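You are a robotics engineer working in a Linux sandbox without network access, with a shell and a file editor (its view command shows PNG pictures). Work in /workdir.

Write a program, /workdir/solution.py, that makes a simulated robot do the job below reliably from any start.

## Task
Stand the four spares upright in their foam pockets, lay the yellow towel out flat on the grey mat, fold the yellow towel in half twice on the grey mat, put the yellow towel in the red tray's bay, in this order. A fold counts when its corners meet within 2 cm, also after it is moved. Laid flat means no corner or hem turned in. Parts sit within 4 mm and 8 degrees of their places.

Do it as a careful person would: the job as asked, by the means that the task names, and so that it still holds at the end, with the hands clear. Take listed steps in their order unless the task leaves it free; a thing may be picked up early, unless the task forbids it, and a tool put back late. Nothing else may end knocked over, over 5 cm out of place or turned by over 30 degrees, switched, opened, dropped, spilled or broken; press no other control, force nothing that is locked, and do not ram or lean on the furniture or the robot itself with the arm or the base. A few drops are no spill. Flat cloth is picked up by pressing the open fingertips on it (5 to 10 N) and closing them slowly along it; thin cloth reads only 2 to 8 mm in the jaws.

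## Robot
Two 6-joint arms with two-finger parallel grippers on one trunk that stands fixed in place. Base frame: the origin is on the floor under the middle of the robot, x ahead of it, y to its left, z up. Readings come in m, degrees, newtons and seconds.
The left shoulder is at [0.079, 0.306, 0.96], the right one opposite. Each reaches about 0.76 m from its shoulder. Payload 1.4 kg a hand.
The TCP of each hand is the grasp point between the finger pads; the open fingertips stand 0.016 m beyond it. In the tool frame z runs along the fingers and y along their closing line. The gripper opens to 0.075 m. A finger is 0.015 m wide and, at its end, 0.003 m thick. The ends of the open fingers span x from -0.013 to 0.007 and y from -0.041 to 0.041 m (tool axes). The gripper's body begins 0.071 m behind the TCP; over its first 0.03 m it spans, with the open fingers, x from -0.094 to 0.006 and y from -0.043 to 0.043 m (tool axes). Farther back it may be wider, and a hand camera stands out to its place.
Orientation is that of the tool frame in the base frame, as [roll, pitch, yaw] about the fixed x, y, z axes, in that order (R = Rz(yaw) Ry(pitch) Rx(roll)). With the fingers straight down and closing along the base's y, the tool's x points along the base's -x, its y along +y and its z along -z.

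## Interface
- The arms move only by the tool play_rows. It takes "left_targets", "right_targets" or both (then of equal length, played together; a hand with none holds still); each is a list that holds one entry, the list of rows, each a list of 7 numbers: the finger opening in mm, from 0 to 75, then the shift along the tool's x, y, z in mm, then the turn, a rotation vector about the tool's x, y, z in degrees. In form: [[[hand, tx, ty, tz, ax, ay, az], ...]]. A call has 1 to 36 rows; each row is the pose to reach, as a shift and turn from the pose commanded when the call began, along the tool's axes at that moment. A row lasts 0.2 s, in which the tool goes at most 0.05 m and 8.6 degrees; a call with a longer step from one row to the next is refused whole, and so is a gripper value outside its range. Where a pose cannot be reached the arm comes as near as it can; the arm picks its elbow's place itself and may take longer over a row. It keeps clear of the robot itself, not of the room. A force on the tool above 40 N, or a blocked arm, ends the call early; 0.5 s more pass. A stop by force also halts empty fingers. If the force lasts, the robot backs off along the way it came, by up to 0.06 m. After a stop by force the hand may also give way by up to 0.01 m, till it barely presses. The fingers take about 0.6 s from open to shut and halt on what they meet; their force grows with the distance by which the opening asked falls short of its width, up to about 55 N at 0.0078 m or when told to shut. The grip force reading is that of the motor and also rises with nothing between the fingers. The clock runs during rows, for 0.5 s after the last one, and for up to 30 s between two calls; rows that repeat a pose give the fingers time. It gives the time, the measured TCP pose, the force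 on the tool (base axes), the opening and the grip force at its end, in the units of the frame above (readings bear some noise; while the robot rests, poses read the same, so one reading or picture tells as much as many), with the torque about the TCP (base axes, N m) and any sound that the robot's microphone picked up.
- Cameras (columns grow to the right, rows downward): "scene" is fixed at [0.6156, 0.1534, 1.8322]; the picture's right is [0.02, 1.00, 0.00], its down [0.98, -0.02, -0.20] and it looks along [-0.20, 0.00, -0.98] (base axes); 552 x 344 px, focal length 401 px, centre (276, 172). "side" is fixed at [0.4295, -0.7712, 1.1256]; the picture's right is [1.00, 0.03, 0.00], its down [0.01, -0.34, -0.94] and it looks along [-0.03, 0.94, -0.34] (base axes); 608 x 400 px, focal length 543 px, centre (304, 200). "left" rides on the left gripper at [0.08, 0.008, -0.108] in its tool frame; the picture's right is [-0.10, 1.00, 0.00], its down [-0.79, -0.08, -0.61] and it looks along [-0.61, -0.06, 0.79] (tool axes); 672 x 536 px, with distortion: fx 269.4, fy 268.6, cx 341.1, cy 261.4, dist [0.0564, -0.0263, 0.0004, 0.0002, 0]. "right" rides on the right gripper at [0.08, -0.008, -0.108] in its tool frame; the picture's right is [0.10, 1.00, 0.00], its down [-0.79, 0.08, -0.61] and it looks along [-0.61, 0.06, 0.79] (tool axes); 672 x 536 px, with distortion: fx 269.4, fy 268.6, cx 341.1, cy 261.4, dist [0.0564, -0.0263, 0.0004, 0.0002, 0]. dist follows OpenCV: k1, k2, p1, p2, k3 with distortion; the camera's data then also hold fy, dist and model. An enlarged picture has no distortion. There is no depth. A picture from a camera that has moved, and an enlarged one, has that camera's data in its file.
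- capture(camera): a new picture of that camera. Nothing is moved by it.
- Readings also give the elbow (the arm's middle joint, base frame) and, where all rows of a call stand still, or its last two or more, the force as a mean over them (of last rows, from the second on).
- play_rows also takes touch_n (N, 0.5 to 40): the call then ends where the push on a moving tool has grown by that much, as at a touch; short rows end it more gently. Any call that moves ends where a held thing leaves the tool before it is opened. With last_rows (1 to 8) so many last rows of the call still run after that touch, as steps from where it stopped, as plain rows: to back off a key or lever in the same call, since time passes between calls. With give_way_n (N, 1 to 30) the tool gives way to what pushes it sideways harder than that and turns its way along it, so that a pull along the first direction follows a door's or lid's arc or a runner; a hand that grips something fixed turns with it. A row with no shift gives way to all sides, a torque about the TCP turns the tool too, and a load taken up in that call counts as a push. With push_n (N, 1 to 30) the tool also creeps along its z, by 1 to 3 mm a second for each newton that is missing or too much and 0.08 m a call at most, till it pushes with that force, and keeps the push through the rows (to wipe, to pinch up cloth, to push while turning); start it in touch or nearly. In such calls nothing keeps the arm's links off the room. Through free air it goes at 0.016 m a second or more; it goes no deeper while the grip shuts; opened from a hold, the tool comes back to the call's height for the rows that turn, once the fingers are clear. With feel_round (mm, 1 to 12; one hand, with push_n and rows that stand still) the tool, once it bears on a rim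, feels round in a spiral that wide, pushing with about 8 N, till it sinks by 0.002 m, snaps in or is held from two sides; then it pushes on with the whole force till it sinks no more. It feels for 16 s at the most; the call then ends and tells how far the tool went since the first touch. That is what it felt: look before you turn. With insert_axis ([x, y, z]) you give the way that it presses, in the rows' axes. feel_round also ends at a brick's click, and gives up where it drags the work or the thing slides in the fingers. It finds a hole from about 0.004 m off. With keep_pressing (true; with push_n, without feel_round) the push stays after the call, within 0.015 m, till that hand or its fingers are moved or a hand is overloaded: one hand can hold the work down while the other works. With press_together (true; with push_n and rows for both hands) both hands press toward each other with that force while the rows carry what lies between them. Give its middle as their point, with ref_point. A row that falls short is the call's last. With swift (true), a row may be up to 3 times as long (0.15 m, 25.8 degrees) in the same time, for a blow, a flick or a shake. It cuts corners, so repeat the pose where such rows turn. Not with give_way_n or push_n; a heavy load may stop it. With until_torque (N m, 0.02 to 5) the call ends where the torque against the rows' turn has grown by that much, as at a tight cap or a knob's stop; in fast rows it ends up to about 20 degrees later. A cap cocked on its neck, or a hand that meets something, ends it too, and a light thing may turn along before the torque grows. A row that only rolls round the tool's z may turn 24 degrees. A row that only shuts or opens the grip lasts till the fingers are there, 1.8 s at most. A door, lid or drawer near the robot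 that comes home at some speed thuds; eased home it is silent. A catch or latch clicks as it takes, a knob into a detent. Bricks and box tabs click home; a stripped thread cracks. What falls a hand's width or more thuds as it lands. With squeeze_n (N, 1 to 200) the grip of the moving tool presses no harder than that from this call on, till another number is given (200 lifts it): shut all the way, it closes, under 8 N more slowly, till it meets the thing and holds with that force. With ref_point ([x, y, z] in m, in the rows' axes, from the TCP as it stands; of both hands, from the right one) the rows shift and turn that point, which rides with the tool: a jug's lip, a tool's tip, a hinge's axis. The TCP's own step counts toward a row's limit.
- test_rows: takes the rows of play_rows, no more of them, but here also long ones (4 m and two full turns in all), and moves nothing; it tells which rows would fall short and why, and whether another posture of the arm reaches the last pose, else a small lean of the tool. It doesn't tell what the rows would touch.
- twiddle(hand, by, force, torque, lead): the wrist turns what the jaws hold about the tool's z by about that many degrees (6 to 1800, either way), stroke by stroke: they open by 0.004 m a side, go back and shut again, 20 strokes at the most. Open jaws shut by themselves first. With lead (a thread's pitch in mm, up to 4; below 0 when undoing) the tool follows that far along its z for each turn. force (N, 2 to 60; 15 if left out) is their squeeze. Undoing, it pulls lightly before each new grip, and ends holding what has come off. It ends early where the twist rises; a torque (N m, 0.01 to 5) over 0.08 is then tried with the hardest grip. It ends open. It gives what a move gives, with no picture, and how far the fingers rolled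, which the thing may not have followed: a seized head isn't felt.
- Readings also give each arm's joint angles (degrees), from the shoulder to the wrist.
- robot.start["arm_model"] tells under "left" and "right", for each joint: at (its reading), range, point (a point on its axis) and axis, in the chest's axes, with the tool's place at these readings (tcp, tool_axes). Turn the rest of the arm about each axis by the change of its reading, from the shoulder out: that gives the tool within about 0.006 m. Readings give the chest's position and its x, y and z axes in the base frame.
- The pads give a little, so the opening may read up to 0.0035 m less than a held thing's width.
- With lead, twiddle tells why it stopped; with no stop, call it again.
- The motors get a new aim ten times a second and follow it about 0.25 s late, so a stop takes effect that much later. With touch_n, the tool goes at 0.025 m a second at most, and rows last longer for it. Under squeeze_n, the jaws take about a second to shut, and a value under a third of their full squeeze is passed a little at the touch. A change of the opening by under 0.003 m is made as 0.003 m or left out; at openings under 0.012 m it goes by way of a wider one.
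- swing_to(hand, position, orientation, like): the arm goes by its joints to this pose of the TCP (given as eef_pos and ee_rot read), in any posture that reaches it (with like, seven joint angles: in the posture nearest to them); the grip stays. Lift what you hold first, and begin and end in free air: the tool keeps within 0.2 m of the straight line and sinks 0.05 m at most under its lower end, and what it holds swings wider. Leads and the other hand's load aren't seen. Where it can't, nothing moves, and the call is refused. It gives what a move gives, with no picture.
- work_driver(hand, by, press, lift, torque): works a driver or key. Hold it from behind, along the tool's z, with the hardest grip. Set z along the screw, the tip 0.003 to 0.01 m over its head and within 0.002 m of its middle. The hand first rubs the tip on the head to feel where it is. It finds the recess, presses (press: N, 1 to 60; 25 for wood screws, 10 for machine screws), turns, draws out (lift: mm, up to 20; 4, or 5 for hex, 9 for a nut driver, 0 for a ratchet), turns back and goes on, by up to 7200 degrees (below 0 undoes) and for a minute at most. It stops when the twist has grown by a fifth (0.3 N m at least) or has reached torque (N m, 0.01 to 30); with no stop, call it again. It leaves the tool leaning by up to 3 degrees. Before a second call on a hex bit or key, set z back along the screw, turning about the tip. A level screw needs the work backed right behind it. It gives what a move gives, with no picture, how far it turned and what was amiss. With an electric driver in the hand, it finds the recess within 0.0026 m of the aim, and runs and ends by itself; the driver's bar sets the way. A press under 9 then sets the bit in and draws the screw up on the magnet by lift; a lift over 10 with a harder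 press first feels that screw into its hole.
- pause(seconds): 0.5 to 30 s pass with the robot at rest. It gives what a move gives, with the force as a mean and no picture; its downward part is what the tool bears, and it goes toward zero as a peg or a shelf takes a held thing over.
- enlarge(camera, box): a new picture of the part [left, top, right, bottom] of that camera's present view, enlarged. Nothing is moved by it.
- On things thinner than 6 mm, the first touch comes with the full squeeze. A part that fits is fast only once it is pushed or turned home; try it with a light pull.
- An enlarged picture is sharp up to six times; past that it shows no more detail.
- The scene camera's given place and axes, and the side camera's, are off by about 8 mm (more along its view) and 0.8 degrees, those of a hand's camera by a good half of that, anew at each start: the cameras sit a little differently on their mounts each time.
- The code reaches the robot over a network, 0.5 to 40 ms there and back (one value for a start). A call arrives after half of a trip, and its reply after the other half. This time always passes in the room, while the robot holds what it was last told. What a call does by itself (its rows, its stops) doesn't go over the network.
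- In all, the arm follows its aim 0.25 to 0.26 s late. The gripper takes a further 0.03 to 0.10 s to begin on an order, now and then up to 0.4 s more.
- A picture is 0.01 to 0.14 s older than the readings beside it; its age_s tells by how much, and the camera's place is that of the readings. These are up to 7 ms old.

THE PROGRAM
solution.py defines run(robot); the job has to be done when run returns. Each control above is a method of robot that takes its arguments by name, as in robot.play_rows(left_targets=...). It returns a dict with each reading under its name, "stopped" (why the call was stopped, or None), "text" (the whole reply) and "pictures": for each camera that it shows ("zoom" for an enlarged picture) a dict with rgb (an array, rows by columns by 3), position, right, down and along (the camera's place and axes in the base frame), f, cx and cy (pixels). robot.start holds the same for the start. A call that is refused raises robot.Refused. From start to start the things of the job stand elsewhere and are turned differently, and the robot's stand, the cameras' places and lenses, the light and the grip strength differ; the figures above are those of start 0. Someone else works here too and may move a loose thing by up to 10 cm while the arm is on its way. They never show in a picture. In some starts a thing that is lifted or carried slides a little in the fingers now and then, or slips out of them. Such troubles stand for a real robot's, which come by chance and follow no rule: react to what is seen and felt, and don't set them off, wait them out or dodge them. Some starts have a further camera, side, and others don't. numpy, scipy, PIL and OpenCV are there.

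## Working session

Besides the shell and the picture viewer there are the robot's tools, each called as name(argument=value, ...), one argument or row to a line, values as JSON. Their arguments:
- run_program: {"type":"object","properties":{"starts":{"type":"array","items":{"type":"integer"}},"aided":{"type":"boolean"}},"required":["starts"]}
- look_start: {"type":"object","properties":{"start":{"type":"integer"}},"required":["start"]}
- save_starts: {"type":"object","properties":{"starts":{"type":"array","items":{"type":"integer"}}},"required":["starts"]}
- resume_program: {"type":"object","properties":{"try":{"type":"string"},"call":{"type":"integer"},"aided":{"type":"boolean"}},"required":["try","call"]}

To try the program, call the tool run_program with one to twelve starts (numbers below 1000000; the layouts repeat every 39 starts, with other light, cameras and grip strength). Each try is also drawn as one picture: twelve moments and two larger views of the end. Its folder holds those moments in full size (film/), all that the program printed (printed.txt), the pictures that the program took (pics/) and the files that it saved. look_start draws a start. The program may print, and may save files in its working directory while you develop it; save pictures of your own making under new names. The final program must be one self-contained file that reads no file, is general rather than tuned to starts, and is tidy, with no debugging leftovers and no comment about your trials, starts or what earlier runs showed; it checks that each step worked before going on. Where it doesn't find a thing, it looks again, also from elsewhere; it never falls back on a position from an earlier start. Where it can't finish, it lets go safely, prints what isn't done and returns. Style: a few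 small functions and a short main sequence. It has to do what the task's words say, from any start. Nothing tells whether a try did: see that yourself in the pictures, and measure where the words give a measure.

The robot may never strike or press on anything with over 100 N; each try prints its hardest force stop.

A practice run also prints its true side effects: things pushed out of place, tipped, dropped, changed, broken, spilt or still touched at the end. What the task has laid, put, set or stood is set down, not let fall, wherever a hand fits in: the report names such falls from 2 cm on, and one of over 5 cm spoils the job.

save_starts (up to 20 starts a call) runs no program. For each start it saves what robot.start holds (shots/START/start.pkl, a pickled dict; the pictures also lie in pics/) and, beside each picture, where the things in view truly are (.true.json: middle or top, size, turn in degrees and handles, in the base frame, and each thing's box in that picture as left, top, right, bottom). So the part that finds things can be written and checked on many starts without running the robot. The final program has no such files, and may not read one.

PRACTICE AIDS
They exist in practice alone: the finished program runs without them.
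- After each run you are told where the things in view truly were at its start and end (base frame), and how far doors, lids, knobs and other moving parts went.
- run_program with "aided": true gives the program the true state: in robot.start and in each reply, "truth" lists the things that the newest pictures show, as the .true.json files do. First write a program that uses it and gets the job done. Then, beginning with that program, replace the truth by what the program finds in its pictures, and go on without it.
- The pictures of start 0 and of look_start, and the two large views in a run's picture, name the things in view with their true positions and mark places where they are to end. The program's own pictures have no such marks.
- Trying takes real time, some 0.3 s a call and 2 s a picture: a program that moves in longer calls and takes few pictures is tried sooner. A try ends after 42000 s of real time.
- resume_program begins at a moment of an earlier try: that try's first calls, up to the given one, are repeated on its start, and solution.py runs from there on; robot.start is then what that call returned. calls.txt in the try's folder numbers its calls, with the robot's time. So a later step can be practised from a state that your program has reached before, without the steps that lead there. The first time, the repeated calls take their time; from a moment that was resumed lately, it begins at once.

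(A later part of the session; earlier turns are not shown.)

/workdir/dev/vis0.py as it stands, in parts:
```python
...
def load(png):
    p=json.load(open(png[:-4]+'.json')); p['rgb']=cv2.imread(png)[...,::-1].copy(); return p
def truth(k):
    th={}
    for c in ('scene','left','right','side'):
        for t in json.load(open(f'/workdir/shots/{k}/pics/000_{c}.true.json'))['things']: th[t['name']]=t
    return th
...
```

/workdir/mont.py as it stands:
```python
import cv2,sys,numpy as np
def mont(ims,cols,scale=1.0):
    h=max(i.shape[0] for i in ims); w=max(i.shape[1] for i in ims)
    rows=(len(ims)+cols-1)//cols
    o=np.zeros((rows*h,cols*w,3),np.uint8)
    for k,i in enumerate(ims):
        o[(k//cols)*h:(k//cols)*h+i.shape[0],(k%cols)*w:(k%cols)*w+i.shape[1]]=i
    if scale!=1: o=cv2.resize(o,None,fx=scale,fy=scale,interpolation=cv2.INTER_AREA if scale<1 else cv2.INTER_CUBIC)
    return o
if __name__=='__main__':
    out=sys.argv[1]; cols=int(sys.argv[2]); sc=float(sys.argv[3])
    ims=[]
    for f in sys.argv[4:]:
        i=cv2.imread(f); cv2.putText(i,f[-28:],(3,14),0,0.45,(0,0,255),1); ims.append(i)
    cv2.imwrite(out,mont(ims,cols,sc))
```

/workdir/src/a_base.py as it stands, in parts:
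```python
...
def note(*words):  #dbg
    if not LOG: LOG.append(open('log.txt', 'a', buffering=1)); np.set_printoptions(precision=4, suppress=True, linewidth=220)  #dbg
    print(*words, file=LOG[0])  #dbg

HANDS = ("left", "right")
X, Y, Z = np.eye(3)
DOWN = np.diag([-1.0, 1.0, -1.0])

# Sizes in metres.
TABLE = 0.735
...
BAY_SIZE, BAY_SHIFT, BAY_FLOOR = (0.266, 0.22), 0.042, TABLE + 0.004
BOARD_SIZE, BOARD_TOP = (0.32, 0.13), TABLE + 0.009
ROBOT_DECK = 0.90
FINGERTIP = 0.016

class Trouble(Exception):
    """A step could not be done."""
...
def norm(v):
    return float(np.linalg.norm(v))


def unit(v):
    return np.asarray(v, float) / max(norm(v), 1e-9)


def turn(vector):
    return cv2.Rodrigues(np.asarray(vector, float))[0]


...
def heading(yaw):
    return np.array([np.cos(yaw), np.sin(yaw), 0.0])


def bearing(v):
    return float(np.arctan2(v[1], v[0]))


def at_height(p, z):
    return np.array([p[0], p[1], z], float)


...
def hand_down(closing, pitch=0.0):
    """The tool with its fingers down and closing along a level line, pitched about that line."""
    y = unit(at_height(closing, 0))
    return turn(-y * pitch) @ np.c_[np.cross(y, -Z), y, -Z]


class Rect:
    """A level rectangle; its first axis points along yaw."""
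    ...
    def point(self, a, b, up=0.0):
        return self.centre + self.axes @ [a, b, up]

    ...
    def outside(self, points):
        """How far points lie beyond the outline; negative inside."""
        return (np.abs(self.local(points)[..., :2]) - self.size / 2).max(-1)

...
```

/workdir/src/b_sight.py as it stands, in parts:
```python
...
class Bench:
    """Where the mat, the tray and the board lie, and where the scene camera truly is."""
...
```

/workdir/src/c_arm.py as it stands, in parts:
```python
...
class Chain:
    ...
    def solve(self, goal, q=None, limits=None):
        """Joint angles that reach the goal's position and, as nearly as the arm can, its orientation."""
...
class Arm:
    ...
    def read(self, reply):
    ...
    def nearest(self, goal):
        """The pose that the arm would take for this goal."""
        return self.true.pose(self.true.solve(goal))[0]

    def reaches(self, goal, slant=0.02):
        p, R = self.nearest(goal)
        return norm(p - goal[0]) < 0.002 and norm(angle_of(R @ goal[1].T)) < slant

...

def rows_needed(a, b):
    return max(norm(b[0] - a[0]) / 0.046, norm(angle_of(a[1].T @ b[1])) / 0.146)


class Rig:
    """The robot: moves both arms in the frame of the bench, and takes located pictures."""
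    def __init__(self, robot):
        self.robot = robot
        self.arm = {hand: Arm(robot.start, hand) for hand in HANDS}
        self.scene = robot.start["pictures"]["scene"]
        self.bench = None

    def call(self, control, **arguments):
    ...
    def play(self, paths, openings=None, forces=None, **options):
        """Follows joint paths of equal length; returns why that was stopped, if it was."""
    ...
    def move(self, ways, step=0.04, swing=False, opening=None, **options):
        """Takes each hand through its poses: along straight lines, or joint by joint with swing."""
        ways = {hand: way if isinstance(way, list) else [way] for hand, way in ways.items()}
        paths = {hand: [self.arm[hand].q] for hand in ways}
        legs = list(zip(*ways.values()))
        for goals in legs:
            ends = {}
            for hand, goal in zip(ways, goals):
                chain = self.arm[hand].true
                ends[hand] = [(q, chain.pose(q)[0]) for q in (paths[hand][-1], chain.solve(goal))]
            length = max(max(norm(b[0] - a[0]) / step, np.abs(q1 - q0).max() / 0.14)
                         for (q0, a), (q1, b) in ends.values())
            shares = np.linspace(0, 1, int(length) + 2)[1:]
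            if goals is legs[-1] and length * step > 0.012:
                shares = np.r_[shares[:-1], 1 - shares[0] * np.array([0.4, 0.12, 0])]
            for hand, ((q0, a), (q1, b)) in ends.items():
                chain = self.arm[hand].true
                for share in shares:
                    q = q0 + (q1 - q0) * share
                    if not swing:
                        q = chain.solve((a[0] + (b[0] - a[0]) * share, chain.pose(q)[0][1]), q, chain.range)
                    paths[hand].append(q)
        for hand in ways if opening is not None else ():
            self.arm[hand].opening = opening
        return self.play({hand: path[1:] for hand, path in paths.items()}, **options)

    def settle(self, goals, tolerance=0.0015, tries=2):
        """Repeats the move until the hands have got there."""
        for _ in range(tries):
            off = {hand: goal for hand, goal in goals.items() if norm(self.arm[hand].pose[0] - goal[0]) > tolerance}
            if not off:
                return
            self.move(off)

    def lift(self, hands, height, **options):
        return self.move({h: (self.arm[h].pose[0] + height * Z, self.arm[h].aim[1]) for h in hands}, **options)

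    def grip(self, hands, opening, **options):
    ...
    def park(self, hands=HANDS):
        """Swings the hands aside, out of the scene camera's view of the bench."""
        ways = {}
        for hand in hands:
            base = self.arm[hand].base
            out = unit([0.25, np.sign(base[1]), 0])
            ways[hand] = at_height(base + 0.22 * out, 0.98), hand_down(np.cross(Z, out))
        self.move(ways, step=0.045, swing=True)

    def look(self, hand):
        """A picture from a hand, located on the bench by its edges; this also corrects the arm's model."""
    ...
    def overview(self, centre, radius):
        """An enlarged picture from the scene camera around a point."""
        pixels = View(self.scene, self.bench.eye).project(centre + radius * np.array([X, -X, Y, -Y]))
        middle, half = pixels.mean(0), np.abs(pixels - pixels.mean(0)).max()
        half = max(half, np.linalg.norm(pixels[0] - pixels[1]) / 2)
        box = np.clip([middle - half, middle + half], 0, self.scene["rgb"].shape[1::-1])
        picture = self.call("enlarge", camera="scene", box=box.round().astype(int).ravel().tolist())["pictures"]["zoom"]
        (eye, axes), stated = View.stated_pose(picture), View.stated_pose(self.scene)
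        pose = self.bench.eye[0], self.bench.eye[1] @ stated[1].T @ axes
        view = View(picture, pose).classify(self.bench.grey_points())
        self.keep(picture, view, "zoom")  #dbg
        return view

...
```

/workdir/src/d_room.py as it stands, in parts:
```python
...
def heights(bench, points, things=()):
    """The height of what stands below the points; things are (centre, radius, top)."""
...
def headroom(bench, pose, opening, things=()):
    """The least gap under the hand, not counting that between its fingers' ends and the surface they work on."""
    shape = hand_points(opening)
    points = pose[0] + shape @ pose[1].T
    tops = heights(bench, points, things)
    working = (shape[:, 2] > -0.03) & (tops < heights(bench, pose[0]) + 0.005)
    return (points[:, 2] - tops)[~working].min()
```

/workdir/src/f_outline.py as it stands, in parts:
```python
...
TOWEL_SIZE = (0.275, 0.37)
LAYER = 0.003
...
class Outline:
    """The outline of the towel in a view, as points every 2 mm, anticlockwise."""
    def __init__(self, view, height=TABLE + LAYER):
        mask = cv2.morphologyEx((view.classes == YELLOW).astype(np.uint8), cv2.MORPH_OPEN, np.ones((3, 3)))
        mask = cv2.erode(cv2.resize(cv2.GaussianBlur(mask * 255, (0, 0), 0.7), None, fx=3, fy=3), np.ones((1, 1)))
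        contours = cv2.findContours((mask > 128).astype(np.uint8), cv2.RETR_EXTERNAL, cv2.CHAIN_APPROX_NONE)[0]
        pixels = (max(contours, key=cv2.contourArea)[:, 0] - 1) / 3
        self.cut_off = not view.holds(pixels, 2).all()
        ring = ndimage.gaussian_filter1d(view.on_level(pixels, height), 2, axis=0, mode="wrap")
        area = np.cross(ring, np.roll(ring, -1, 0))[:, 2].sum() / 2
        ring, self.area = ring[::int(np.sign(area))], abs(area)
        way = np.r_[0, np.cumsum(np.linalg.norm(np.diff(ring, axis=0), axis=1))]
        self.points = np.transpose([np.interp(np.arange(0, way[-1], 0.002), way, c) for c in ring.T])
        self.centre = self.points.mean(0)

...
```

View /workdir/v/a.png

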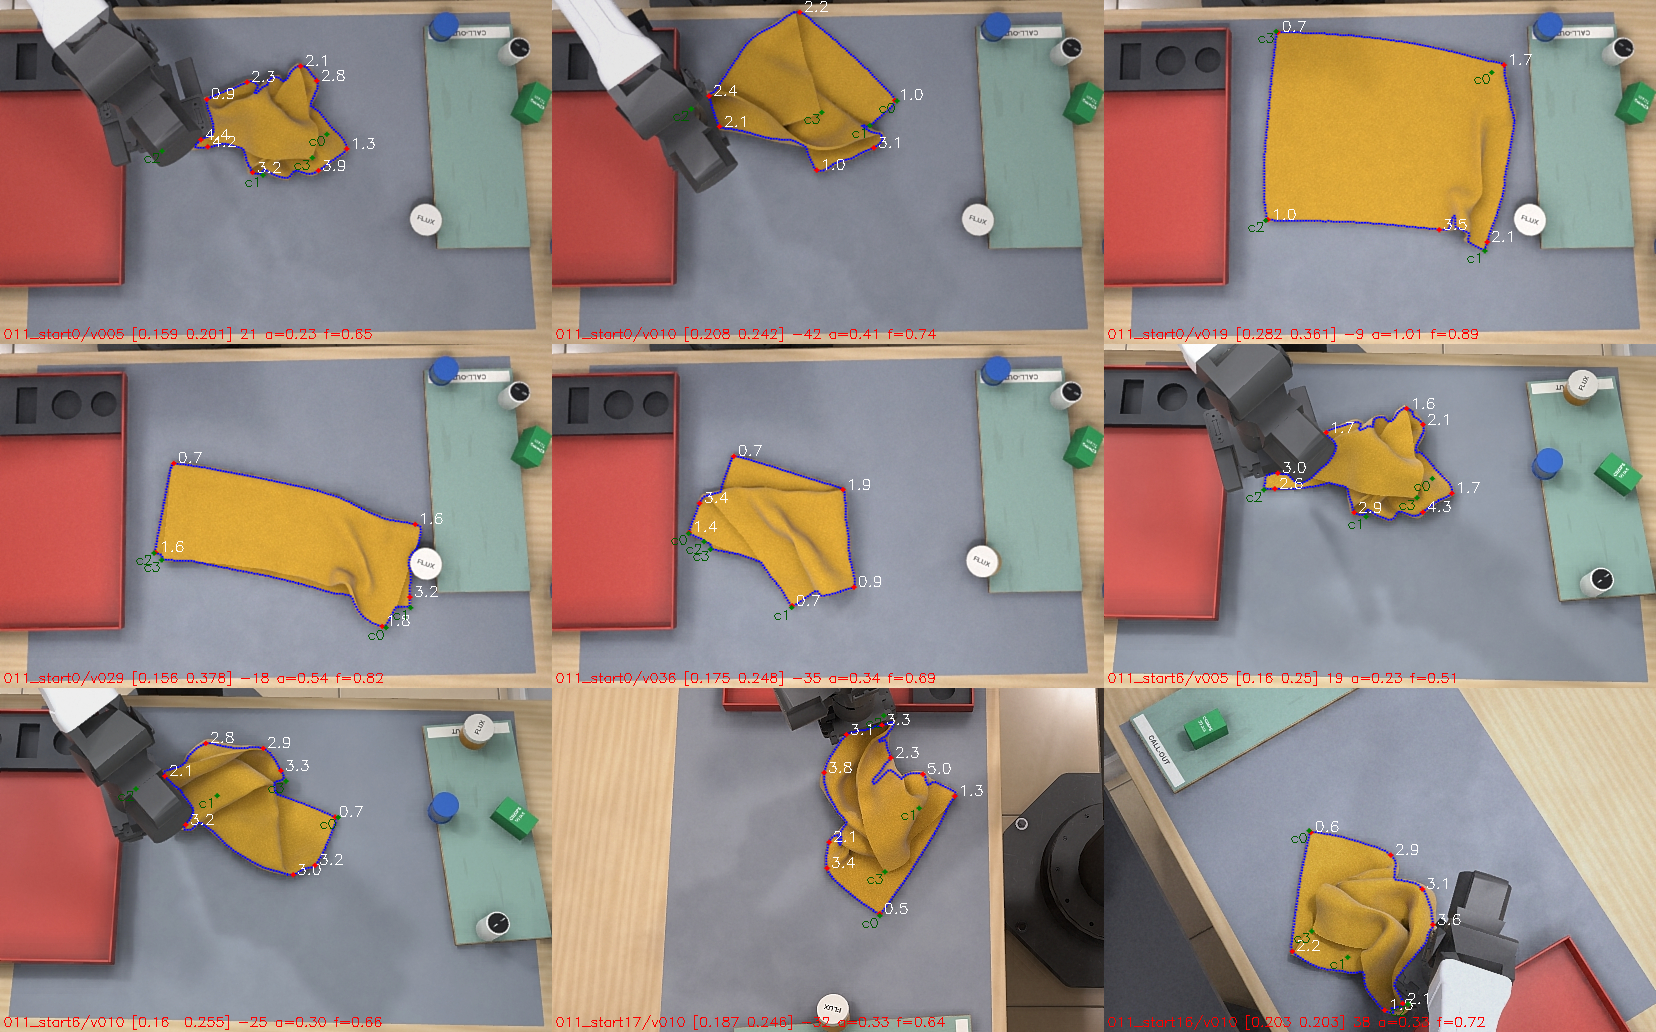

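```bash
cd /workdir; python - <<'E'
import re
s=open('src/c_arm.py').read()
s=s.replace('''                    q = q0 + (q1 - q0) * share
                    if not swing:
                        q = chain.solve((a[0] + (b[0] - a[0]) * share, chain.pose(q)[0][1]), q, chain.range)
                    paths[hand].append(q)
''','''                    q, p = q0 + (q1 - q0) * share, a[0] + (b[0] - a[0]) * share
                    if swing:
                        p = around(self.arm[hand].base, a[0], b[0], share)
                    paths[hand].append(chain.solve((p, chain.pose(q)[0][1]), q, chain.range))
''')
s=s.replace('along straight lines, or joint by joint with swing.','along straight lines, or round its base with swing.')
s=s.replace('''def rows_needed(a, b):''','''def around(base, a, b, share):
    """A point on the way from a to b that curves round the base."""
    a, b = ([bearing(p - base), norm((p - base)[:2]), p[2]] for p in (a, b))
    yaw, radius, z = np.add(a, np.subtract(b, a) * share)
    return at_height(base + radius * heading(yaw), z)


def rows_needed(a, b):''')
s=s.replace('''    def settle(self''','''    def travel(self, goals, height=TRAVEL, **options):
        """Goes up to a safe height, across, and down to the goals."""
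        ways = {}
        for hand, (p, R) in goals.items():
            here, turned = self.arm[hand].pose
            ways[hand] = [(at_height(here, max(here[2], height)), turned), (at_height(p, max(p[2], height)), R), (p, R)]
        legs = [k for k in range(3) if k == 1 or any(
            norm(way[k][0] - (way[1][0] if k else self.arm[hand].pose[0])) > 0.005 for hand, way in ways.items())]
        return self.move({hand: [way[k] for k in legs] for hand, way in ways.items()}, 0.045, swing=True, **options)

    def settle(self''')
s=s.replace("        self.move(ways, step=0.045, swing=True)\n","        self.travel(ways)\n")
s=s.replace('''        half = max(half, np.linalg.norm(pixels[0] - pixels[1]) / 2)
''','''        half = max(half, norm(pixels[0] - pixels[1]) / 2)
''')
open('src/c_arm.py','w').write(s)
s=open('src/a_base.py').read()
s=s.replace('ROBOT_DECK = 0.90\n','ROBOT_DECK, TRAVEL = 0.90, TABLE + 0.11\n').replace('HANDS = ("left", "right")\n','HANDS = ("left", "right")\nSIDE, OTHER = {"left": 1, "right": -1}, {"left": "right", "right": "left"}\n').replace('DOWN = np.diag([-1.0, 1.0, -1.0])\n','')
open('src/a_base.py','w').write(s)
s=open('src/f_outline.py').read()
s=s.replace("mask = cv2.erode(cv2.resize(cv2.GaussianBlur(mask * 255, (0, 0), 0.7), None, fx=3, fy=3), np.ones((1, 1)))","mask = cv2.resize(cv2.GaussianBlur(mask * 255, (0, 0), 0.7), None, fx=3, fy=3)")
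s=s.replace('''        pixels = (max(''','''        if not contours:
            raise Trouble("the towel is not in view")
        pixels = (max(''')
open('src/f_outline.py','w').write(s)
E
git init -q 2>/dev/null; rm -f src/f_towel.py.bak; mv src/f_towel.py dev/old_towel.py
cat > src/g_cloth.py <<'E'


# ---------------------------------------------------------------- taking cloth

TAB = 0.024    # the length of cloth that a pinch takes between the fingers
INSET = 0.014  # how far from a corner its hem is pinched


class Pinch:
    """A way to take a hem: one finger on the mat outside it, the other pressing on the cloth.

    The hand's camera is to point to the side of camera if it can."""

    def __init__(self, rig, hand, hem, inward, camera=None, layers=1, tab=TAB, cost=0.0):
        arm, gap, rise = rig.arm[hand], 0.011, layers * LAYER
        self.hand, self.tab, self.opening, self.cost = hand, tab, tab + gap, np.inf
        self.hem, self.inward = at_height(hem, TABLE), unit(at_height(inward, 0))
        self.hem[2] = floor = float(heights(rig.bench, self.hem + 0.01 * self.inward))
        camera = arm.base - self.hem if camera is None else camera
        ways = []
        for closing in (self.inward, -self.inward):
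            for pitch in np.radians([0, 8, -8, 16, -16, 24, -24, 32, -32, 40]):
                for lean in np.radians([0, 6, 12]):
                    wrong_side = hand_down(closing)[:, 0] @ camera < 0
                    ways.append((cost + abs(pitch) + 3 * lean + wrong_side, closing, pitch, lean))
        for price, closing, pitch, lean in sorted(ways, key=lambda way: way[0]):
            lean += np.arctan2(rise + 0.001, self.opening)
            R = turn(np.cross(self.inward, Z) * lean) @ hand_down(closing, pitch)
            height = floor + np.sin(lean) * self.opening / 2 + abs(np.sin(pitch)) * 0.008
            pose = at_height(self.hem + self.inward * (tab - gap) / 2, height), R
            if headroom(rig.bench, pose, self.opening, rig.things) > 0.002 and arm.reaches(pose):
                self.cost, self.pose, self.closing = price, pose, closing
                break
        note("pinch plan", hand, self.hem, self.inward, round(self.cost, 2))  #dbg


def hem_pinch(rig, hand, corner, edge, **options):
    """The pinch of one of a corner's edges, close to the corner."""
    inward = corner.inward - edge * (corner.inward @ edge)
    return Pinch(rig, hand, corner.point + INSET * edge, inward, **options)


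def corner_pinch(rig, hand, corner):
    """The easiest way for this hand to take the corner."""
    ways = [Pinch(rig, hand, corner.point, corner.inward, tab=TAB + 0.006)]
    if ways[0].cost > 0.3:
        ways += [hem_pinch(rig, hand, corner, edge, cost=0.15) for edge in corner.edges]
    return min(ways, key=lambda pinch: pinch.cost)


def holds_cloth(arm):
    return arm.opening == 0 and arm.width > 0.0009


def close_on_cloth(rig, hands, force=6.0):
    """Presses the open fingers down and closes them slowly."""
    steps = int((max(rig.arm[h].opening for h in hands) - 0.014) / 0.004) + 1
    press = np.r_[0.5, 0.85, np.linspace(0.9, 1.1, steps + 4)][:, None] * -force * Z
    goals = {h: rig.arm[h].true.solve(rig.arm[h].aim, rig.arm[h].q, rig.arm[h].true.range) for h in hands}
    openings = {h: np.r_[[rig.arm[h].opening] * 2, np.linspace(rig.arm[h].opening, 0.014, steps + 1), 0, 0, 0]
                for h in hands}
    stopped = rig.play({h: [goals[h]] * len(press) for h in hands}, openings, {h: press for h in hands})
    for _ in range(3):
        if not stopped and all(rig.arm[h].squeeze > 25 for h in hands):
            break
        rig.grip(hands, 0.0)
        stopped = None


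def take(rig, *pinches):
    """Carries out pinches and lifts the cloth a little."""
    if any(pinch.cost == np.inf for pinch in pinches):
        raise Trouble("the towel's hem cannot be reached")
    hands = [pinch.hand for pinch in pinches]

    def above(height):
        return {pinch.hand: (pinch.pose[0] + height * Z, pinch.pose[1]) for pinch in pinches}

    for pinch in pinches:
        rig.arm[pinch.hand].opening = pinch.opening
    rig.travel(above(0.07))
    for hand in hands:
        rig.look(hand)
    rig.move(above(0.02), step=0.025)
    rig.settle(above(0.02), 0.003, 1)
    if any(norm(rig.arm[hand].pose[0] - goal[0]) > 0.012 for hand, goal in above(0.02).items()):
        raise Trouble("the hand did not get to the towel's hem")
    rig.move(above(0.0), step=0.01)
    if LOOKS: [rig.look(hand) for hand in hands]  #dbg
    close_on_cloth(rig, hands)
    rig.lift(hands, 0.03, step=0.015)
    if LOOKS: [rig.look(hand) for hand in hands]  #dbg
    check_hold(rig, hands)


def check_hold(rig, hands):
    if not all(holds_cloth(rig.arm[hand]) for hand in hands):
        raise Trouble("the towel is not in the fingers")


def carry(rig, ways, step=0.03):
    rig.move(ways, step)
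    check_hold(rig, ways)


def let_go(rig, outward, wipe=0.025):
    """Opens the hands and strokes the ends that they held outward."""
    rig.grip(list(outward), 0.03)
    ways = {}
    for hand, direction in outward.items():
        p, R = rig.arm[hand].aim
        ways[hand] = [(p + wipe * direction, R), (p + wipe * direction + 0.05 * Z, R)]
    rig.move(ways, step=0.012)


def put_down(rig):
    """Lowers whatever part of the towel is still held onto the middle of the mat, and lets go."""
    holding = [hand for hand in HANDS if holds_cloth(rig.arm[hand])]
    rig.grip([hand for hand in HANDS if hand not in holding[:1]], 0.03)
    for hand in holding[:1]:
        rig.park([OTHER[hand]])
        (p, R), goal = rig.arm[hand].pose, work_centre(rig) + 0.06 * SIDE[hand] * Y
        rig.move({hand: [(at_height(goal - 0.1 * SIDE[hand] * Y, max(p[2], TABLE + 0.15)), R), (goal + 0.03 * Z, R)]})
        rig.grip([hand], 0.03)


def work_centre(rig):
    """Where the towel is to lie: on the mat, between the tray and the board, as near the robot as there is room."""
    bench = rig.bench
    near = max(0.32, bench.mat.corners()[:, 0].min() + 0.02)
    y = (bench.tray.corners()[:, 1].max() + bench.board.corners()[:, 1].min()) / 2
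    return np.array([near + TOWEL_SIZE[0] / 2, y, TABLE])


def see_towel(rig, free=HANDS):
    """Parks the free hands and finds the towel's outline, in a wider view if it reaches beyond the first."""
    rig.park(free)
    outline = Outline(rig.overview(work_centre(rig), 0.24))
    if outline.cut_off:
        outline = Outline(rig.overview(work_centre(rig), 0.45))
    report(rig, outline)  #dbg
    return outline
E
cat > src/h_towel.py <<'E'


# ---------------------------------------------------------------- spreading the towel

DIAGONAL = norm(TOWEL_SIZE)


def take_any_corner(rig, outline, tried):
    """Takes the crispest corner that a hand can reach and that has not been tried; returns the hand."""
    for corner in outline.corners()[:8]:
        if all(norm(corner.point - point) > 0.02 for point in tried):
            pinch = min((corner_pinch(rig, hand, corner) for hand in HANDS), key=lambda way: way.cost)
            if pinch.cost < np.inf:
                tried.append(corner.point)
                take(rig, pinch)
                return pinch.hand
    tried.clear()
    raise Trouble("no corner of the towel can be reached")


def take_lowest_corner(rig, holder):
    """Hangs the towel from one hand, trails its lowest corner on the mat, and takes that with the other."""
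    arm, way = rig.arm[holder], unit([0.22, 0.26 * SIDE[holder], 0])
    start = work_centre(rig) - 0.07 * X - 0.12 * SIDE[holder] * Y
    start[1] += SIDE[holder] * max(0.0, norm((start - arm.base)[:2]) - 0.62) * 1.2
    R = hand_down(way * SIDE[holder])
    rise = [(at_height(work_centre(rig), TABLE + 0.25), R), (start + (DIAGONAL + 0.015) * Z, R)]
    trail = [(start + a * way + (DIAGONAL - b) * Z, R) for a, b in ((0.08, 0.04), (0.2, 0.11), (0.34, 0.23))]
    carry(rig, {holder: rise}, step=0.04)
    carry(rig, {holder: trail})
    take_far_corner(rig, OTHER[holder], lambda point: -(point - start) @ way)


def take_far_corner(rig, hand, distance):
    """While the other hand holds the towel, takes the corner that lies farthest by this measure."""
    for attempt in range(3):
        corners = see_towel(rig, [hand]).corners()
        corner = max(corners, key=lambda c: distance(c.point) - 0.015 * min(c.flaw, 4))
        try:
            return take(rig, corner_pinch(rig, hand, corner))
        except Trouble:
            check_hold(rig, [OTHER[hand]])
            if attempt == 2:
                raise


def take_long_side(rig, outline):
    """Takes both ends of a long side if the outline shows them; tells whether it does."""
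    corners, pairs = [c for c in outline.corners() if c.flaw < 2.2], []
    for a in corners:
        for b in corners:
            line = a.point - b.point
            if line[1] > 0.15 and -0.035 < norm(line) - TOWEL_SIZE[1] < 0.015:
                along = {"left": max(a.edges, key=lambda e: -e @ line), "right": max(b.edges, key=lambda e: e @ line)}
                if min(-along["left"] @ unit(line), along["right"] @ unit(line)) > 0.9:
                    pinches = [hem_pinch(rig, hand, corner, along[hand], camera=-along[hand])
                               for hand, corner in zip(HANDS, (a, b))]
                    pairs.append((a.flaw + b.flaw + sum(pinch.cost for pinch in pinches), pinches))
    cost, pinches = min(pairs, key=lambda pair: pair[0], default=(np.inf, None))
    if cost < np.inf:
        take(rig, *pinches)
    return cost < np.inf


class Line:
    """The towel hanging from both hands, pulled taut between them."""

    def __init__(self, rig):
        self.rig, self.centre = rig, work_centre(rig) - TOWEL_SIZE[0] / 2 * X
        line = rig.arm["left"].pose[0] - rig.arm["right"].pose[0]
        square = turn(Z * (np.pi / 2 - bearing(line)))
        self.turns = {hand: hand_down(square @ rig.arm[hand].aim[1][:, 1]) for hand in HANDS}
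        self.span, top = max(0.2, norm(line) - 0.02), TOWEL_SIZE[0] + 0.02
        rising = {hand: (at_height(arm.pose[0], max(arm.pose[0][2], TABLE + 0.12)), arm.aim[1])
                  for hand, arm in rig.arm.items()}
        carry(rig, {hand: [rising[hand], self.pose(hand, -0.03, top)] for hand in HANDS})
        while self.span < DIAGONAL and self.gap() > self.span - 0.011:
            self.span += 0.022
            carry(rig, {hand: self.pose(hand, -0.03, top) for hand in HANDS})
            note("stretch", round(self.span, 3), round(self.gap(), 3))  #dbg
        self.span = self.gap() - 0.003

    def gap(self):
        return norm(self.rig.arm["left"].pose[0] - self.rig.arm["right"].pose[0])

    def pose(self, hand, ahead, height):
        return self.centre + [ahead, SIDE[hand] * self.span / 2, height], self.turns[hand]

    def lay(self, depth, end_height):
        """Draws the hands away from the robot and down, so that cloth of this depth settles behind them."""
        way = [(-0.06, depth + 0.02), (0.01, depth - 0.015), (0.55 * depth, 0.48 * depth),
               (depth - 0.02, 0.022 + end_height), (depth, end_height)]
        carry(self.rig, {hand: [self.pose(hand, *point) for point in way] for hand in HANDS})


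def find_long_side(rig, holder):
    """From a hold anywhere on the towel, works on until the hands hold a long side; returns its line."""
    for _ in range(3):
        take_lowest_corner(rig, holder)
        line = Line(rig)
        if line.span > DIAGONAL - 0.085:
            line.lay(0.2, 0.06)
            rig.grip(["left"], 0.035)
            held = rig.arm["right"].pose[0]
            take_far_corner(rig, "left", lambda point: (point - held) @ unit([-1, 0.8, 0]))
            line = Line(rig)
        if abs(line.span - (TOWEL_SIZE[1] - 0.035)) < 0.03:
            return line
        rig.grip([holder], 0.035)
        rig.park([holder])
        holder = OTHER[holder]
    raise Trouble("no long side of the towel was found")


def lies_flat(rig, outline):
    """Whether the towel shows as its full rectangle, on the mat and square to the robot."""
    box = outline.box()
    missing = max(np.linalg.norm(outline.points - corner, axis=1).min() for corner in box.corners())
    note("flat?", box.size, round(np.degrees(box.yaw), 1), round(outline.area / np.prod(TOWEL_SIZE), 3), round(missing, 4), rig.bench.mat.outside(outline.points).max().round(4), box.centre - work_centre(rig))  #dbg
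    return (outline.area > 0.97 * np.prod(TOWEL_SIZE) and missing < 0.011 and abs(box.yaw) < 0.14
            and np.abs(box.size - TOWEL_SIZE).max() < 0.012 and rig.bench.mat.outside(outline.points).max() < 0.003)


def spread_towel(rig):
    """Lays the towel out flat; returns its outline."""
    tried = []
    for _ in range(5):
        outline = see_towel(rig)
        if lies_flat(rig, outline):
            return outline
        try:
            if take_long_side(rig, outline):
                line = Line(rig)
            else:
                line = find_long_side(rig, take_any_corner(rig, outline, tried))
            line.lay(TOWEL_SIZE[0] - 0.02, 0.008)
            if LOOKS: [rig.look(hand) for hand in HANDS]  #dbg
            let_go(rig, {hand: X for hand in HANDS})
        except Trouble as trouble:
            note("TROUBLE", trouble)  #dbg
            put_down(rig)
    raise Trouble("the towel could not be laid flat")


# ---------------------------------------------------------------- folding and stowing

def fold_over(rig, pinches, targets, layers):
    """Takes hems and lays them on the targets, the hems opposite."""
    take(rig, *pinches)
    ways, ends = {}, {}
    for pinch, target in zip(pinches, targets):
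        across = at_height(target - pinch.hem, 0)
        a, b = pinch.hem + pinch.tab * unit(across), pinch.hem + across - (pinch.tab - 0.004) * unit(across)
        R, low = hand_down(pinch.closing), 0.006 + 2 * layers * LAYER
        shape = ((0.2, 0.26), (0.5, 0.43), (0.78, 0.27), (0.95, 0.14))
        ways[pinch.hand] = [(a + (b - a) * along + norm(b - a) * up * Z, R) for along, up in shape]
        ends[pinch.hand] = b + low * Z, R
    carry(rig, ways, step=0.025)
    for hand in ends:
        rig.look(hand)
    carry(rig, ends, step=0.012)
    if LOOKS: [rig.look(hand) for hand in ends]; report(rig, Outline(rig.overview(work_centre(rig), 0.24)))  #dbg
    let_go(rig, {pinch.hand: pinch.inward for pinch in pinches}, 0.02)


def fold_away(rig, outline):
    """Folds the near long side onto the far one."""
    box = outline.box()
    corners = [outline.points[np.linalg.norm(outline.points - c, axis=1).argmin()] for c in box.corners()]
    along, pinches, targets = box.axes[:, 1], [], []
    for hand, near, far in (("left", corners[3], corners[2]), ("right", corners[0], corners[1])):
        out = SIDE[hand] * along
        pinches.append(Pinch(rig, hand, near - INSET * out, far - near, camera=out))
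        targets.append(far - INSET * out)
    fold_over(rig, pinches, targets, 1)
    return see_towel(rig)


def fold_across(rig, outline):
    """Folds the left end of the strip onto the right one."""
    box = outline.box()
    left, right = (box.point(FOLD_AT, side * box.size[1] / 2) for side in (1, -1))
    fold_over(rig, [Pinch(rig, "left", left, right - left, layers=2, tab=FOLD_TAB)], [right], 2)
    return see_towel(rig)


def stow(rig, outline):
    """Takes the folded towel by its near edge and lays it in the bay."""
    box, bay = outline.box(), rig.bench.bay
    pinch = Pinch(rig, "right", box.point(-box.size[0] / 2, 0), box.axes[:, 0], camera=-Y, layers=4, tab=STOW_TAB)
    take(rig, pinch)
    R, depth = hand_down(turn(Z * (bay.yaw - box.yaw)) @ pinch.closing), box.size[0] - 0.6 * pinch.tab
    high, near = depth + 0.06, -box.size[0] / 2 + 0.6 * pinch.tab
    carry(rig, {"right": [(pinch.hem + [0.03, 0, 0.08], R), (pinch.hem + [0.06, 0, high], R),
                          (bay.point(near + depth + 0.01, 0, high), R)]}, step=0.025)
    if LOOKS: rig.look("right"); report(rig, Outline(rig.overview(bay.centre, 0.2)))  #dbg
    way = ((depth, depth + 0.015), (0.65 * depth, 0.75 * depth), (0.015, 0.035), (0, 0.012))
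    carry(rig, {"right": [(bay.point(near + a, 0, up), R) for a, up in way]}, step=0.02)
    if LOOKS: rig.look("right")  #dbg
    rig.grip(["right"], 0.055)
    rig.move({"right": [(bay.point(near - 0.02, 0, 0.03), R), (bay.point(near - 0.02, 0, 0.08), R)]}, step=0.015)
    rig.park(["right"])
    outline = Outline(rig.overview(bay.centre, 0.2), BAY_FLOOR + 3 * LAYER)
    report(rig, outline)  #dbg
    return outline
E
cat > dev/aid.py <<'E'
LOOKS=True
def which(robot):
    import glob,json
    f=robot.start['pictures']['scene']['position']
    for d in glob.glob('/workdir/shots/*/pics/000_scene.json'):
        if np.allclose(json.load(open(d))['position'],f,atol=1e-4): return int(d.split('/')[3])
def to_bench(rig,P):
    M=np.array(rig.truth['grey mat']['top']); return rig.bench.mat.centre+(np.array(P)-M)@rig.bench.mat.axes.T
def report(rig,o):
    b=o.box(); s=f"box {(b.size*1000).round()} at {((b.centre-rig.bench.mat.centre)[:2]*1000).round()} yaw {np.degrees(b.yaw):.1f} area {o.area/np.prod(TOWEL_SIZE):.3f}"
    t=getattr(rig,'truth',{}).get('yellow towel')
    if t:
        C=to_bench(rig,t['own_corners']); s+=f" TRUE {np.round((C-rig.bench.mat.centre)*1000).astype(int).tolist()} open {t['lies_open']} d01,12,23,30,02,13={[round(1000*norm((C[i]-C[j])[:2])) for i,j in ((0,1),(1,2),(2,3),(3,0),(0,2),(1,3))]}"
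    note('TOWEL',rig.kept,rig.t,s)
E
sed -i 's/        self.bench = None/        self.bench, self.things = None, []/' src/c_arm.py
cat > solution.py <<'E'
import glob
for _f in sorted(glob.glob('/workdir/src/[a-z]_*.py'))+['/workdir/dev/aid.py']: exec(compile(open(_f).read(),_f,'exec'))
def run(robot):
    global FOLD_AT,FOLD_TAB,STOW_TAB
    k=which(robot); rig=Rig(robot); rig.park()
    FOLD_AT,FOLD_TAB,STOW_TAB=0.0,(0.028,0.04)[k%2],(0.036,0.05)[k//2%2]
    rig.bench=B=Bench(rig.call('capture',camera='scene')['pictures']['scene']); M=B.mat.centre
    for a,b in (((-0.1,0.1,0.2),(-0.1,-0.22,0.2)),((-0.05,0.12,0.12),(-0.08,-0.18,0.12))):
        rig.travel({'left':(M+a,hand_down(heading(1.3))),'right':(M+b,hand_down(heading(1.9)))}); rig.look('left'); rig.look('right')
    try:
        o=spread_towel(rig); o=fold_away(rig,o); o=fold_across(rig,o); stow(rig,o)
    except Trouble as e: note('END',e)
E
python - <<'E'
import json,glob
for k in range(26):
    t=json.load(open(f'/workdir/shots/{k}/pics/000_scene.true.json')); t=t if isinstance(t,list) else t.get('things',t)
    M=[x for x in t if x['name']=='grey mat'][0]['top']
    print(k,M[:2],[(x['name'].split()[-1][:3],round((x['centre'][0]-M[0])*1000),round((x['centre'][1]-M[1])*1000),x['tilt']) for x in t if x['name'].split()[-1] in('reel','jar','box','capacitor')])
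E
```

```text
0 [0.54, 0.185] [('ree', -197, 244, 0), ('jar', 75, 205, 16), ('box', -84, 362, 16), ('cap', -157, 339, 0)]
1 [0.49, 0.135] [('ree', -192, 261, 0), ('jar', 101, 222, 16), ('box', -5, 260, 0), ('cap', 96, 325, 0)]
2 [0.49, 0.235] [('ree', -183, 248, 0), ('jar', -152, 355, 17), ('box', -5, 232, 0), ('cap', -11, 301, 0)]
3 [0.49, 0.135] [('ree', 49, 333, 0), ('jar', 63, 263, 0), ('box', -193, 249, 0), ('cap', 2, 201, 90)]
4 [0.49, 0.135] [('ree', 40, 210, 25), ('jar', -219, 329, 17), ('box', -169, 238, 0), ('cap', -156, 345, 0)]
5 [0.44, 0.185] [('ree', -148, 322, 0), ('jar', -110, 253, 0), ('box', 35, 212, 0), ('cap', -179, 178, 90)]
6 [0.44, 0.185] [('ree', -64, 230, 0), ('jar', -179, 284, 0), ('box', -50, 327, 0), ('cap', 101, 283, 0)]
7 [0.54, 0.185] [('ree', 111, 281, 0), ('jar', -77, 213, 0), ('box', 22, 317, 0), ('cap', -43, 378, 90)]
8 [0.49, 0.135] [('ree', 127, 257, 19), ('jar', -198, 338, 0), ('box', -133, 241, 0), ('cap', -62, 190, 90)]
9 [0.39, 0.135] [('ree', -144, 339, 0), ('jar', -47, 328, 0), ('box', 104, 234, 0), ('cap', -17, 255, 0)]
10 [0.54, 0.135] [('ree', -89, 209, 24), ('jar', -173, 322, 0), ('box', -85, 323, 0), ('cap', 40, 339, 0)]
11 [0.44, 0.185] [('ree', -196, 314, 26), ('jar', 99, 222, 17), ('box', -145, 240, 0), ('cap', 37, 273, 0)]
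12 [0.39, 0.135] [('ree', -61, 205, 22), ('jar', -173, 344, 0), ('box', -48, 354, 18), ('cap', -98, 289, 0)]
13 [0.54, 0.085] [('ree', -177, 297, 0), ('jar', -186, 235, 0), ('box', 57, 208, 18), ('cap', -64, 388, 90)]
14 [0.39, 0.235] [('ree', -47, 220, 0), ('jar', -161, 329, 0), ('box', -93, 355, 16), ('cap', 69, 241, 0)]
15 [0.54, 0.185] [('ree', -20, 310, 0), ('jar', 128, 212, 17), ('box', -22, 235, 0), ('cap', 153, 300, 90)]
16 [0.44, 0.185] [('ree', 57, 332, 0), ('jar', -91, 369, 17), ('box', -122, 274, 0), ('cap', 111, 275, 0)]
17 [0.54, 0.085] [('ree', -194, 283, 0), ('jar', -11, 216, 20), ('box', -7, 307, 0), ('cap', -78, 311, 0)]
18 [0.49, 0.185] [('ree', 3, 287, 0), ('jar', -153, 289, 0), ('box', -168, 213, 17), ('cap', 162, 325, 90)]
19 [0.39, 0.135] [('ree', 51, 239, 0), ('jar', -185, 363, 16), ('box', -115, 224, 0), ('cap', 46, 326, 0)]
20 [0.49, 0.135] [('ree', -175, 325, 0), ('jar', -198, 211, 19), ('box', -19, 253, 0), ('cap', -45, 332, 0)]
21 [0.49, 0.185] [('ree', -174, 263, 0), ('jar', -78, 219, 0), ('box', 84, 245, 0), ('cap', 31, 390, 90)]
22 [0.49, 0.135] [('ree', -196, 387, 90), ('jar', 129, 242, 17), ('box', -14, 229, 0), ('cap', -141, 268, 0)]
23 [0.49, 0.135] [('ree', -186, 322, 0), ('jar', -182, 206, 17), ('box', -57, 221, 0), ('cap', 40, 333, 0)]
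24 [0.44, 0.185] [('ree', -169, 237, 0), ('jar', -94, 204, 19), ('box', -25, 342, 0), ('cap', 123, 237, 0)]
25 [0.49, 0.135] [('ree', 108, 285, 0), ('jar', -37, 222, 17), ('box', -203, 324, 0), ('cap', -23, 319, 0)]
```

```bash
cd /workdir; rm -rf .git; cat > dev/fake.py <<'E'
exec(open('/workdir/dev/lib.py').read())
exec(open('/workdir/dev/aid.py').read()); LOOKS=False
VERB=[0]
def note(*a):
    if VERB[0] or not str(a[0]).startswith('   '): print(*a)
class Fake:
    def __init__(s,k):
        s.start=pickle.load(open(f'/workdir/shots/{k}/start.pkl','rb')); s.t=0; s.w={h:0.075 for h in HANDS}; s.rig=None; s.maxspan=1; s.pos={}
    def play_rows(s,**kw):
        r={'stopped':None}; n=0
        for h in HANDS:
            a=s.rig.arm[h]
            if h not in s.pos: s.pos[h]=[a.command,a.q.copy()]
            if h+'_targets' in kw:
                rows=np.array(kw[h+'_targets'][0]); n=len(rows); assert n<=36
                d=np.diff(np.vstack([np.zeros(7),rows]),axis=0); assert np.linalg.norm(d[:,1:4],axis=1).max()<50.01 and np.linalg.norm(d[:,4:],axis=1).max()<8.7*1.3,d
                (p,R),q=s.pos[h]; tcp=p-FINGERTIP*R[:,2]; row=rows[-1]; R2=R@turn(np.radians(row[4:])); pose=(tcp+R@row[1:4]/1000+FINGERTIP*R2[:,2],R2)
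                qq=q
                for row in rows:
                    R3=R@turn(np.radians(row[4:])); qc=a.stated.solve((tcp+R@row[1:4]/1000+FINGERTIP*R3[:,2],R3),qq,a.stated.range); qq=qc
                    q=np.clip(q,qc-a.sag-SLACK+BACKLASH,qc-a.sag+SLACK-BACKLASH)
                s.pos[h]=[pose,q]; s.w[h]=max(row[0]/1000,0.003)
            q=s.pos[h][1]; p,R=a.stated.pose(q)[0]; ang=np.zeros(7); ang[JOINTS]=np.degrees(q)
            r.update({h+'_eef_pos':p-FINGERTIP*R[:,2],h+'_ee_rot':Rotation.from_matrix(R).as_euler('xyz',degrees=True),h+'_joint angles':ang,h+'_grip_width':s.w[h],h+'_gripper_force':50,h+'_force':[0,0,0]})
        s.t+=0.2*n+0.5; r['t']=round(s.t,1); return r
def true_bench(k):
    T={t['name']:t for t in truth(k)}; B=Bench.__new__(Bench); B.eye=None
    B.mat=Rect(T['grey mat']['top'],0,MAT_SIZE); B.tray=Rect(at_height(T['red call-out tray']['centre'],TRAY_RIM),0,TRAY_SIZE); B.board=Rect(at_height(T['narrow spares board']['centre'],BOARD_TOP),np.radians(T['narrow spares board']['yaw']+90),BOARD_SIZE)
    return B,T
def fake_rig(k):
    f=Fake(k); rig=Rig(f); f.rig=rig; rig.bench,rig.T=true_bench(k); rig.look=lambda h:None; rig.overview=lambda *a:None; rig.kept=0; rig.t=0
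    move=rig.move
    def mv(ways,*a,**kw):
        r=move(ways,*a,**kw)
        for h,w in ways.items():
            for g in (w if isinstance(w,list) else [w]):
                p,R=rig.arm[h].nearest(g)
                if norm(p-g[0])>0.003: print('  UNREACHED',h,g[0],round(norm(p-g[0]),3))
        return r
    rig.move=mv
    return rig
E
cat > dev/t5.py <<'E'
exec(open('/workdir/dev/fake.py').read())
RealOutline=Outline; SH=[]
def Outline(view,height=0):
    P=np.array(SH.pop(0)); P=np.c_[P[:,:2],np.full(len(P),TABLE+LAYER)]; o=RealOutline.__new__(RealOutline); ring=np.vstack([P,P[:1]])
    a=np.cross(P,np.roll(P,-1,0))[:,2].sum()/2; ring=ring[::int(np.sign(a))]; o.area=abs(a)
    way=np.r_[0,np.cumsum(np.linalg.norm(np.diff(ring,axis=0),axis=1))]; o.points=np.transpose([np.interp(np.arange(0,way[-1],0.002),way,c) for c in ring.T]); o.centre=o.points.mean(0); o.cut_off=False; return o
FOLD_AT,FOLD_TAB,STOW_TAB=0,0.03,0.04
spans=[]
gap0=Line.gap
def gap(s):
    if not hasattr(s,'lim'): s.lim=spans.pop(0)
    return min(gap0(s),s.lim)
Line.gap=gap
for k in map(int,sys.argv[1:]):
    rig=fake_rig(k); M=rig.bench.mat.centre[:2]; W=work_centre(rig); w=W[:2]; print('=====',k,M,W)
    y0=min(w[1]+0.12,-0.3+np.sqrt(0.62**2-(w[0]-0.13)**2))
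    tip=np.array([w[0]-0.04,y0-0.035])
    SH[:]=[M+np.array([(-.028,-.164),(-.02,-.09),(0.02,0),(0,.08),(-.1,.07),(-.12,0),(-.1,-.15)]), tip+np.array([(0,0),(0,-.1),(.1,-.2),(.15,-.15),(.1,0)]),
           w+np.array([(.06,-.2),(.06,.23),(-.15,.08),(-.06,.0),(-.15,-.06)]), Rect(W,0.3,(.275,.37)).corners(),Rect(W,0.02,(.275,.37)).corners(),Rect(W+(.07,0,0),0.02,(.135,.37)).corners(),Rect(W+(.07,-.09,0),0.02,(.135,.185)).corners(),Rect(rig.bench.bay.centre,0.02,(.135,.185)).corners()]
    spans[:]=[0.42,0.335,0.342]
    try:
        o=spread_towel(rig); o=fold_away(rig,o); o=fold_across(rig,o); stow(rig,o)
    except Trouble as e: print('END',e)
    print('time',rig.t)
E
time python dev/t5.py 2 2>&1 | cut -c1-150; time python dev/t5.py 13 14 7 9 2>&1 | grep -vE "stretch|TOWEL|flat" | cut -c1-150
```

```text
Traceback (most recent call last):
  File "/workdir/dev/t5.py", line 15, in <module>
    rig=fake_rig(k); M=rig.bench.mat.centre[:2]; W=work_centre(rig); w=W[:2]; print('=====',k,M,W)
  File "<string>", line 31, in fake_rig
  File "<string>", line 27, in true_bench
TypeError: string indices must be integers, not 'str'
Traceback (most recent call last):
  File "/workdir/dev/t5.py", line 15, in <module>
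    rig=fake_rig(k); M=rig.bench.mat.centre[:2]; W=work_centre(rig); w=W[:2]; print('=====',k,M,W)
  File "<string>", line 31, in fake_rig
  File "<string>", line 27, in true_bench
TypeError: string indices must be integers, not 'str'
real	0m0.697s
user	0m0.618s
sys	0m0.125s

real	0m0.401s
user	0m0.559s
sys	0m0.042s
```

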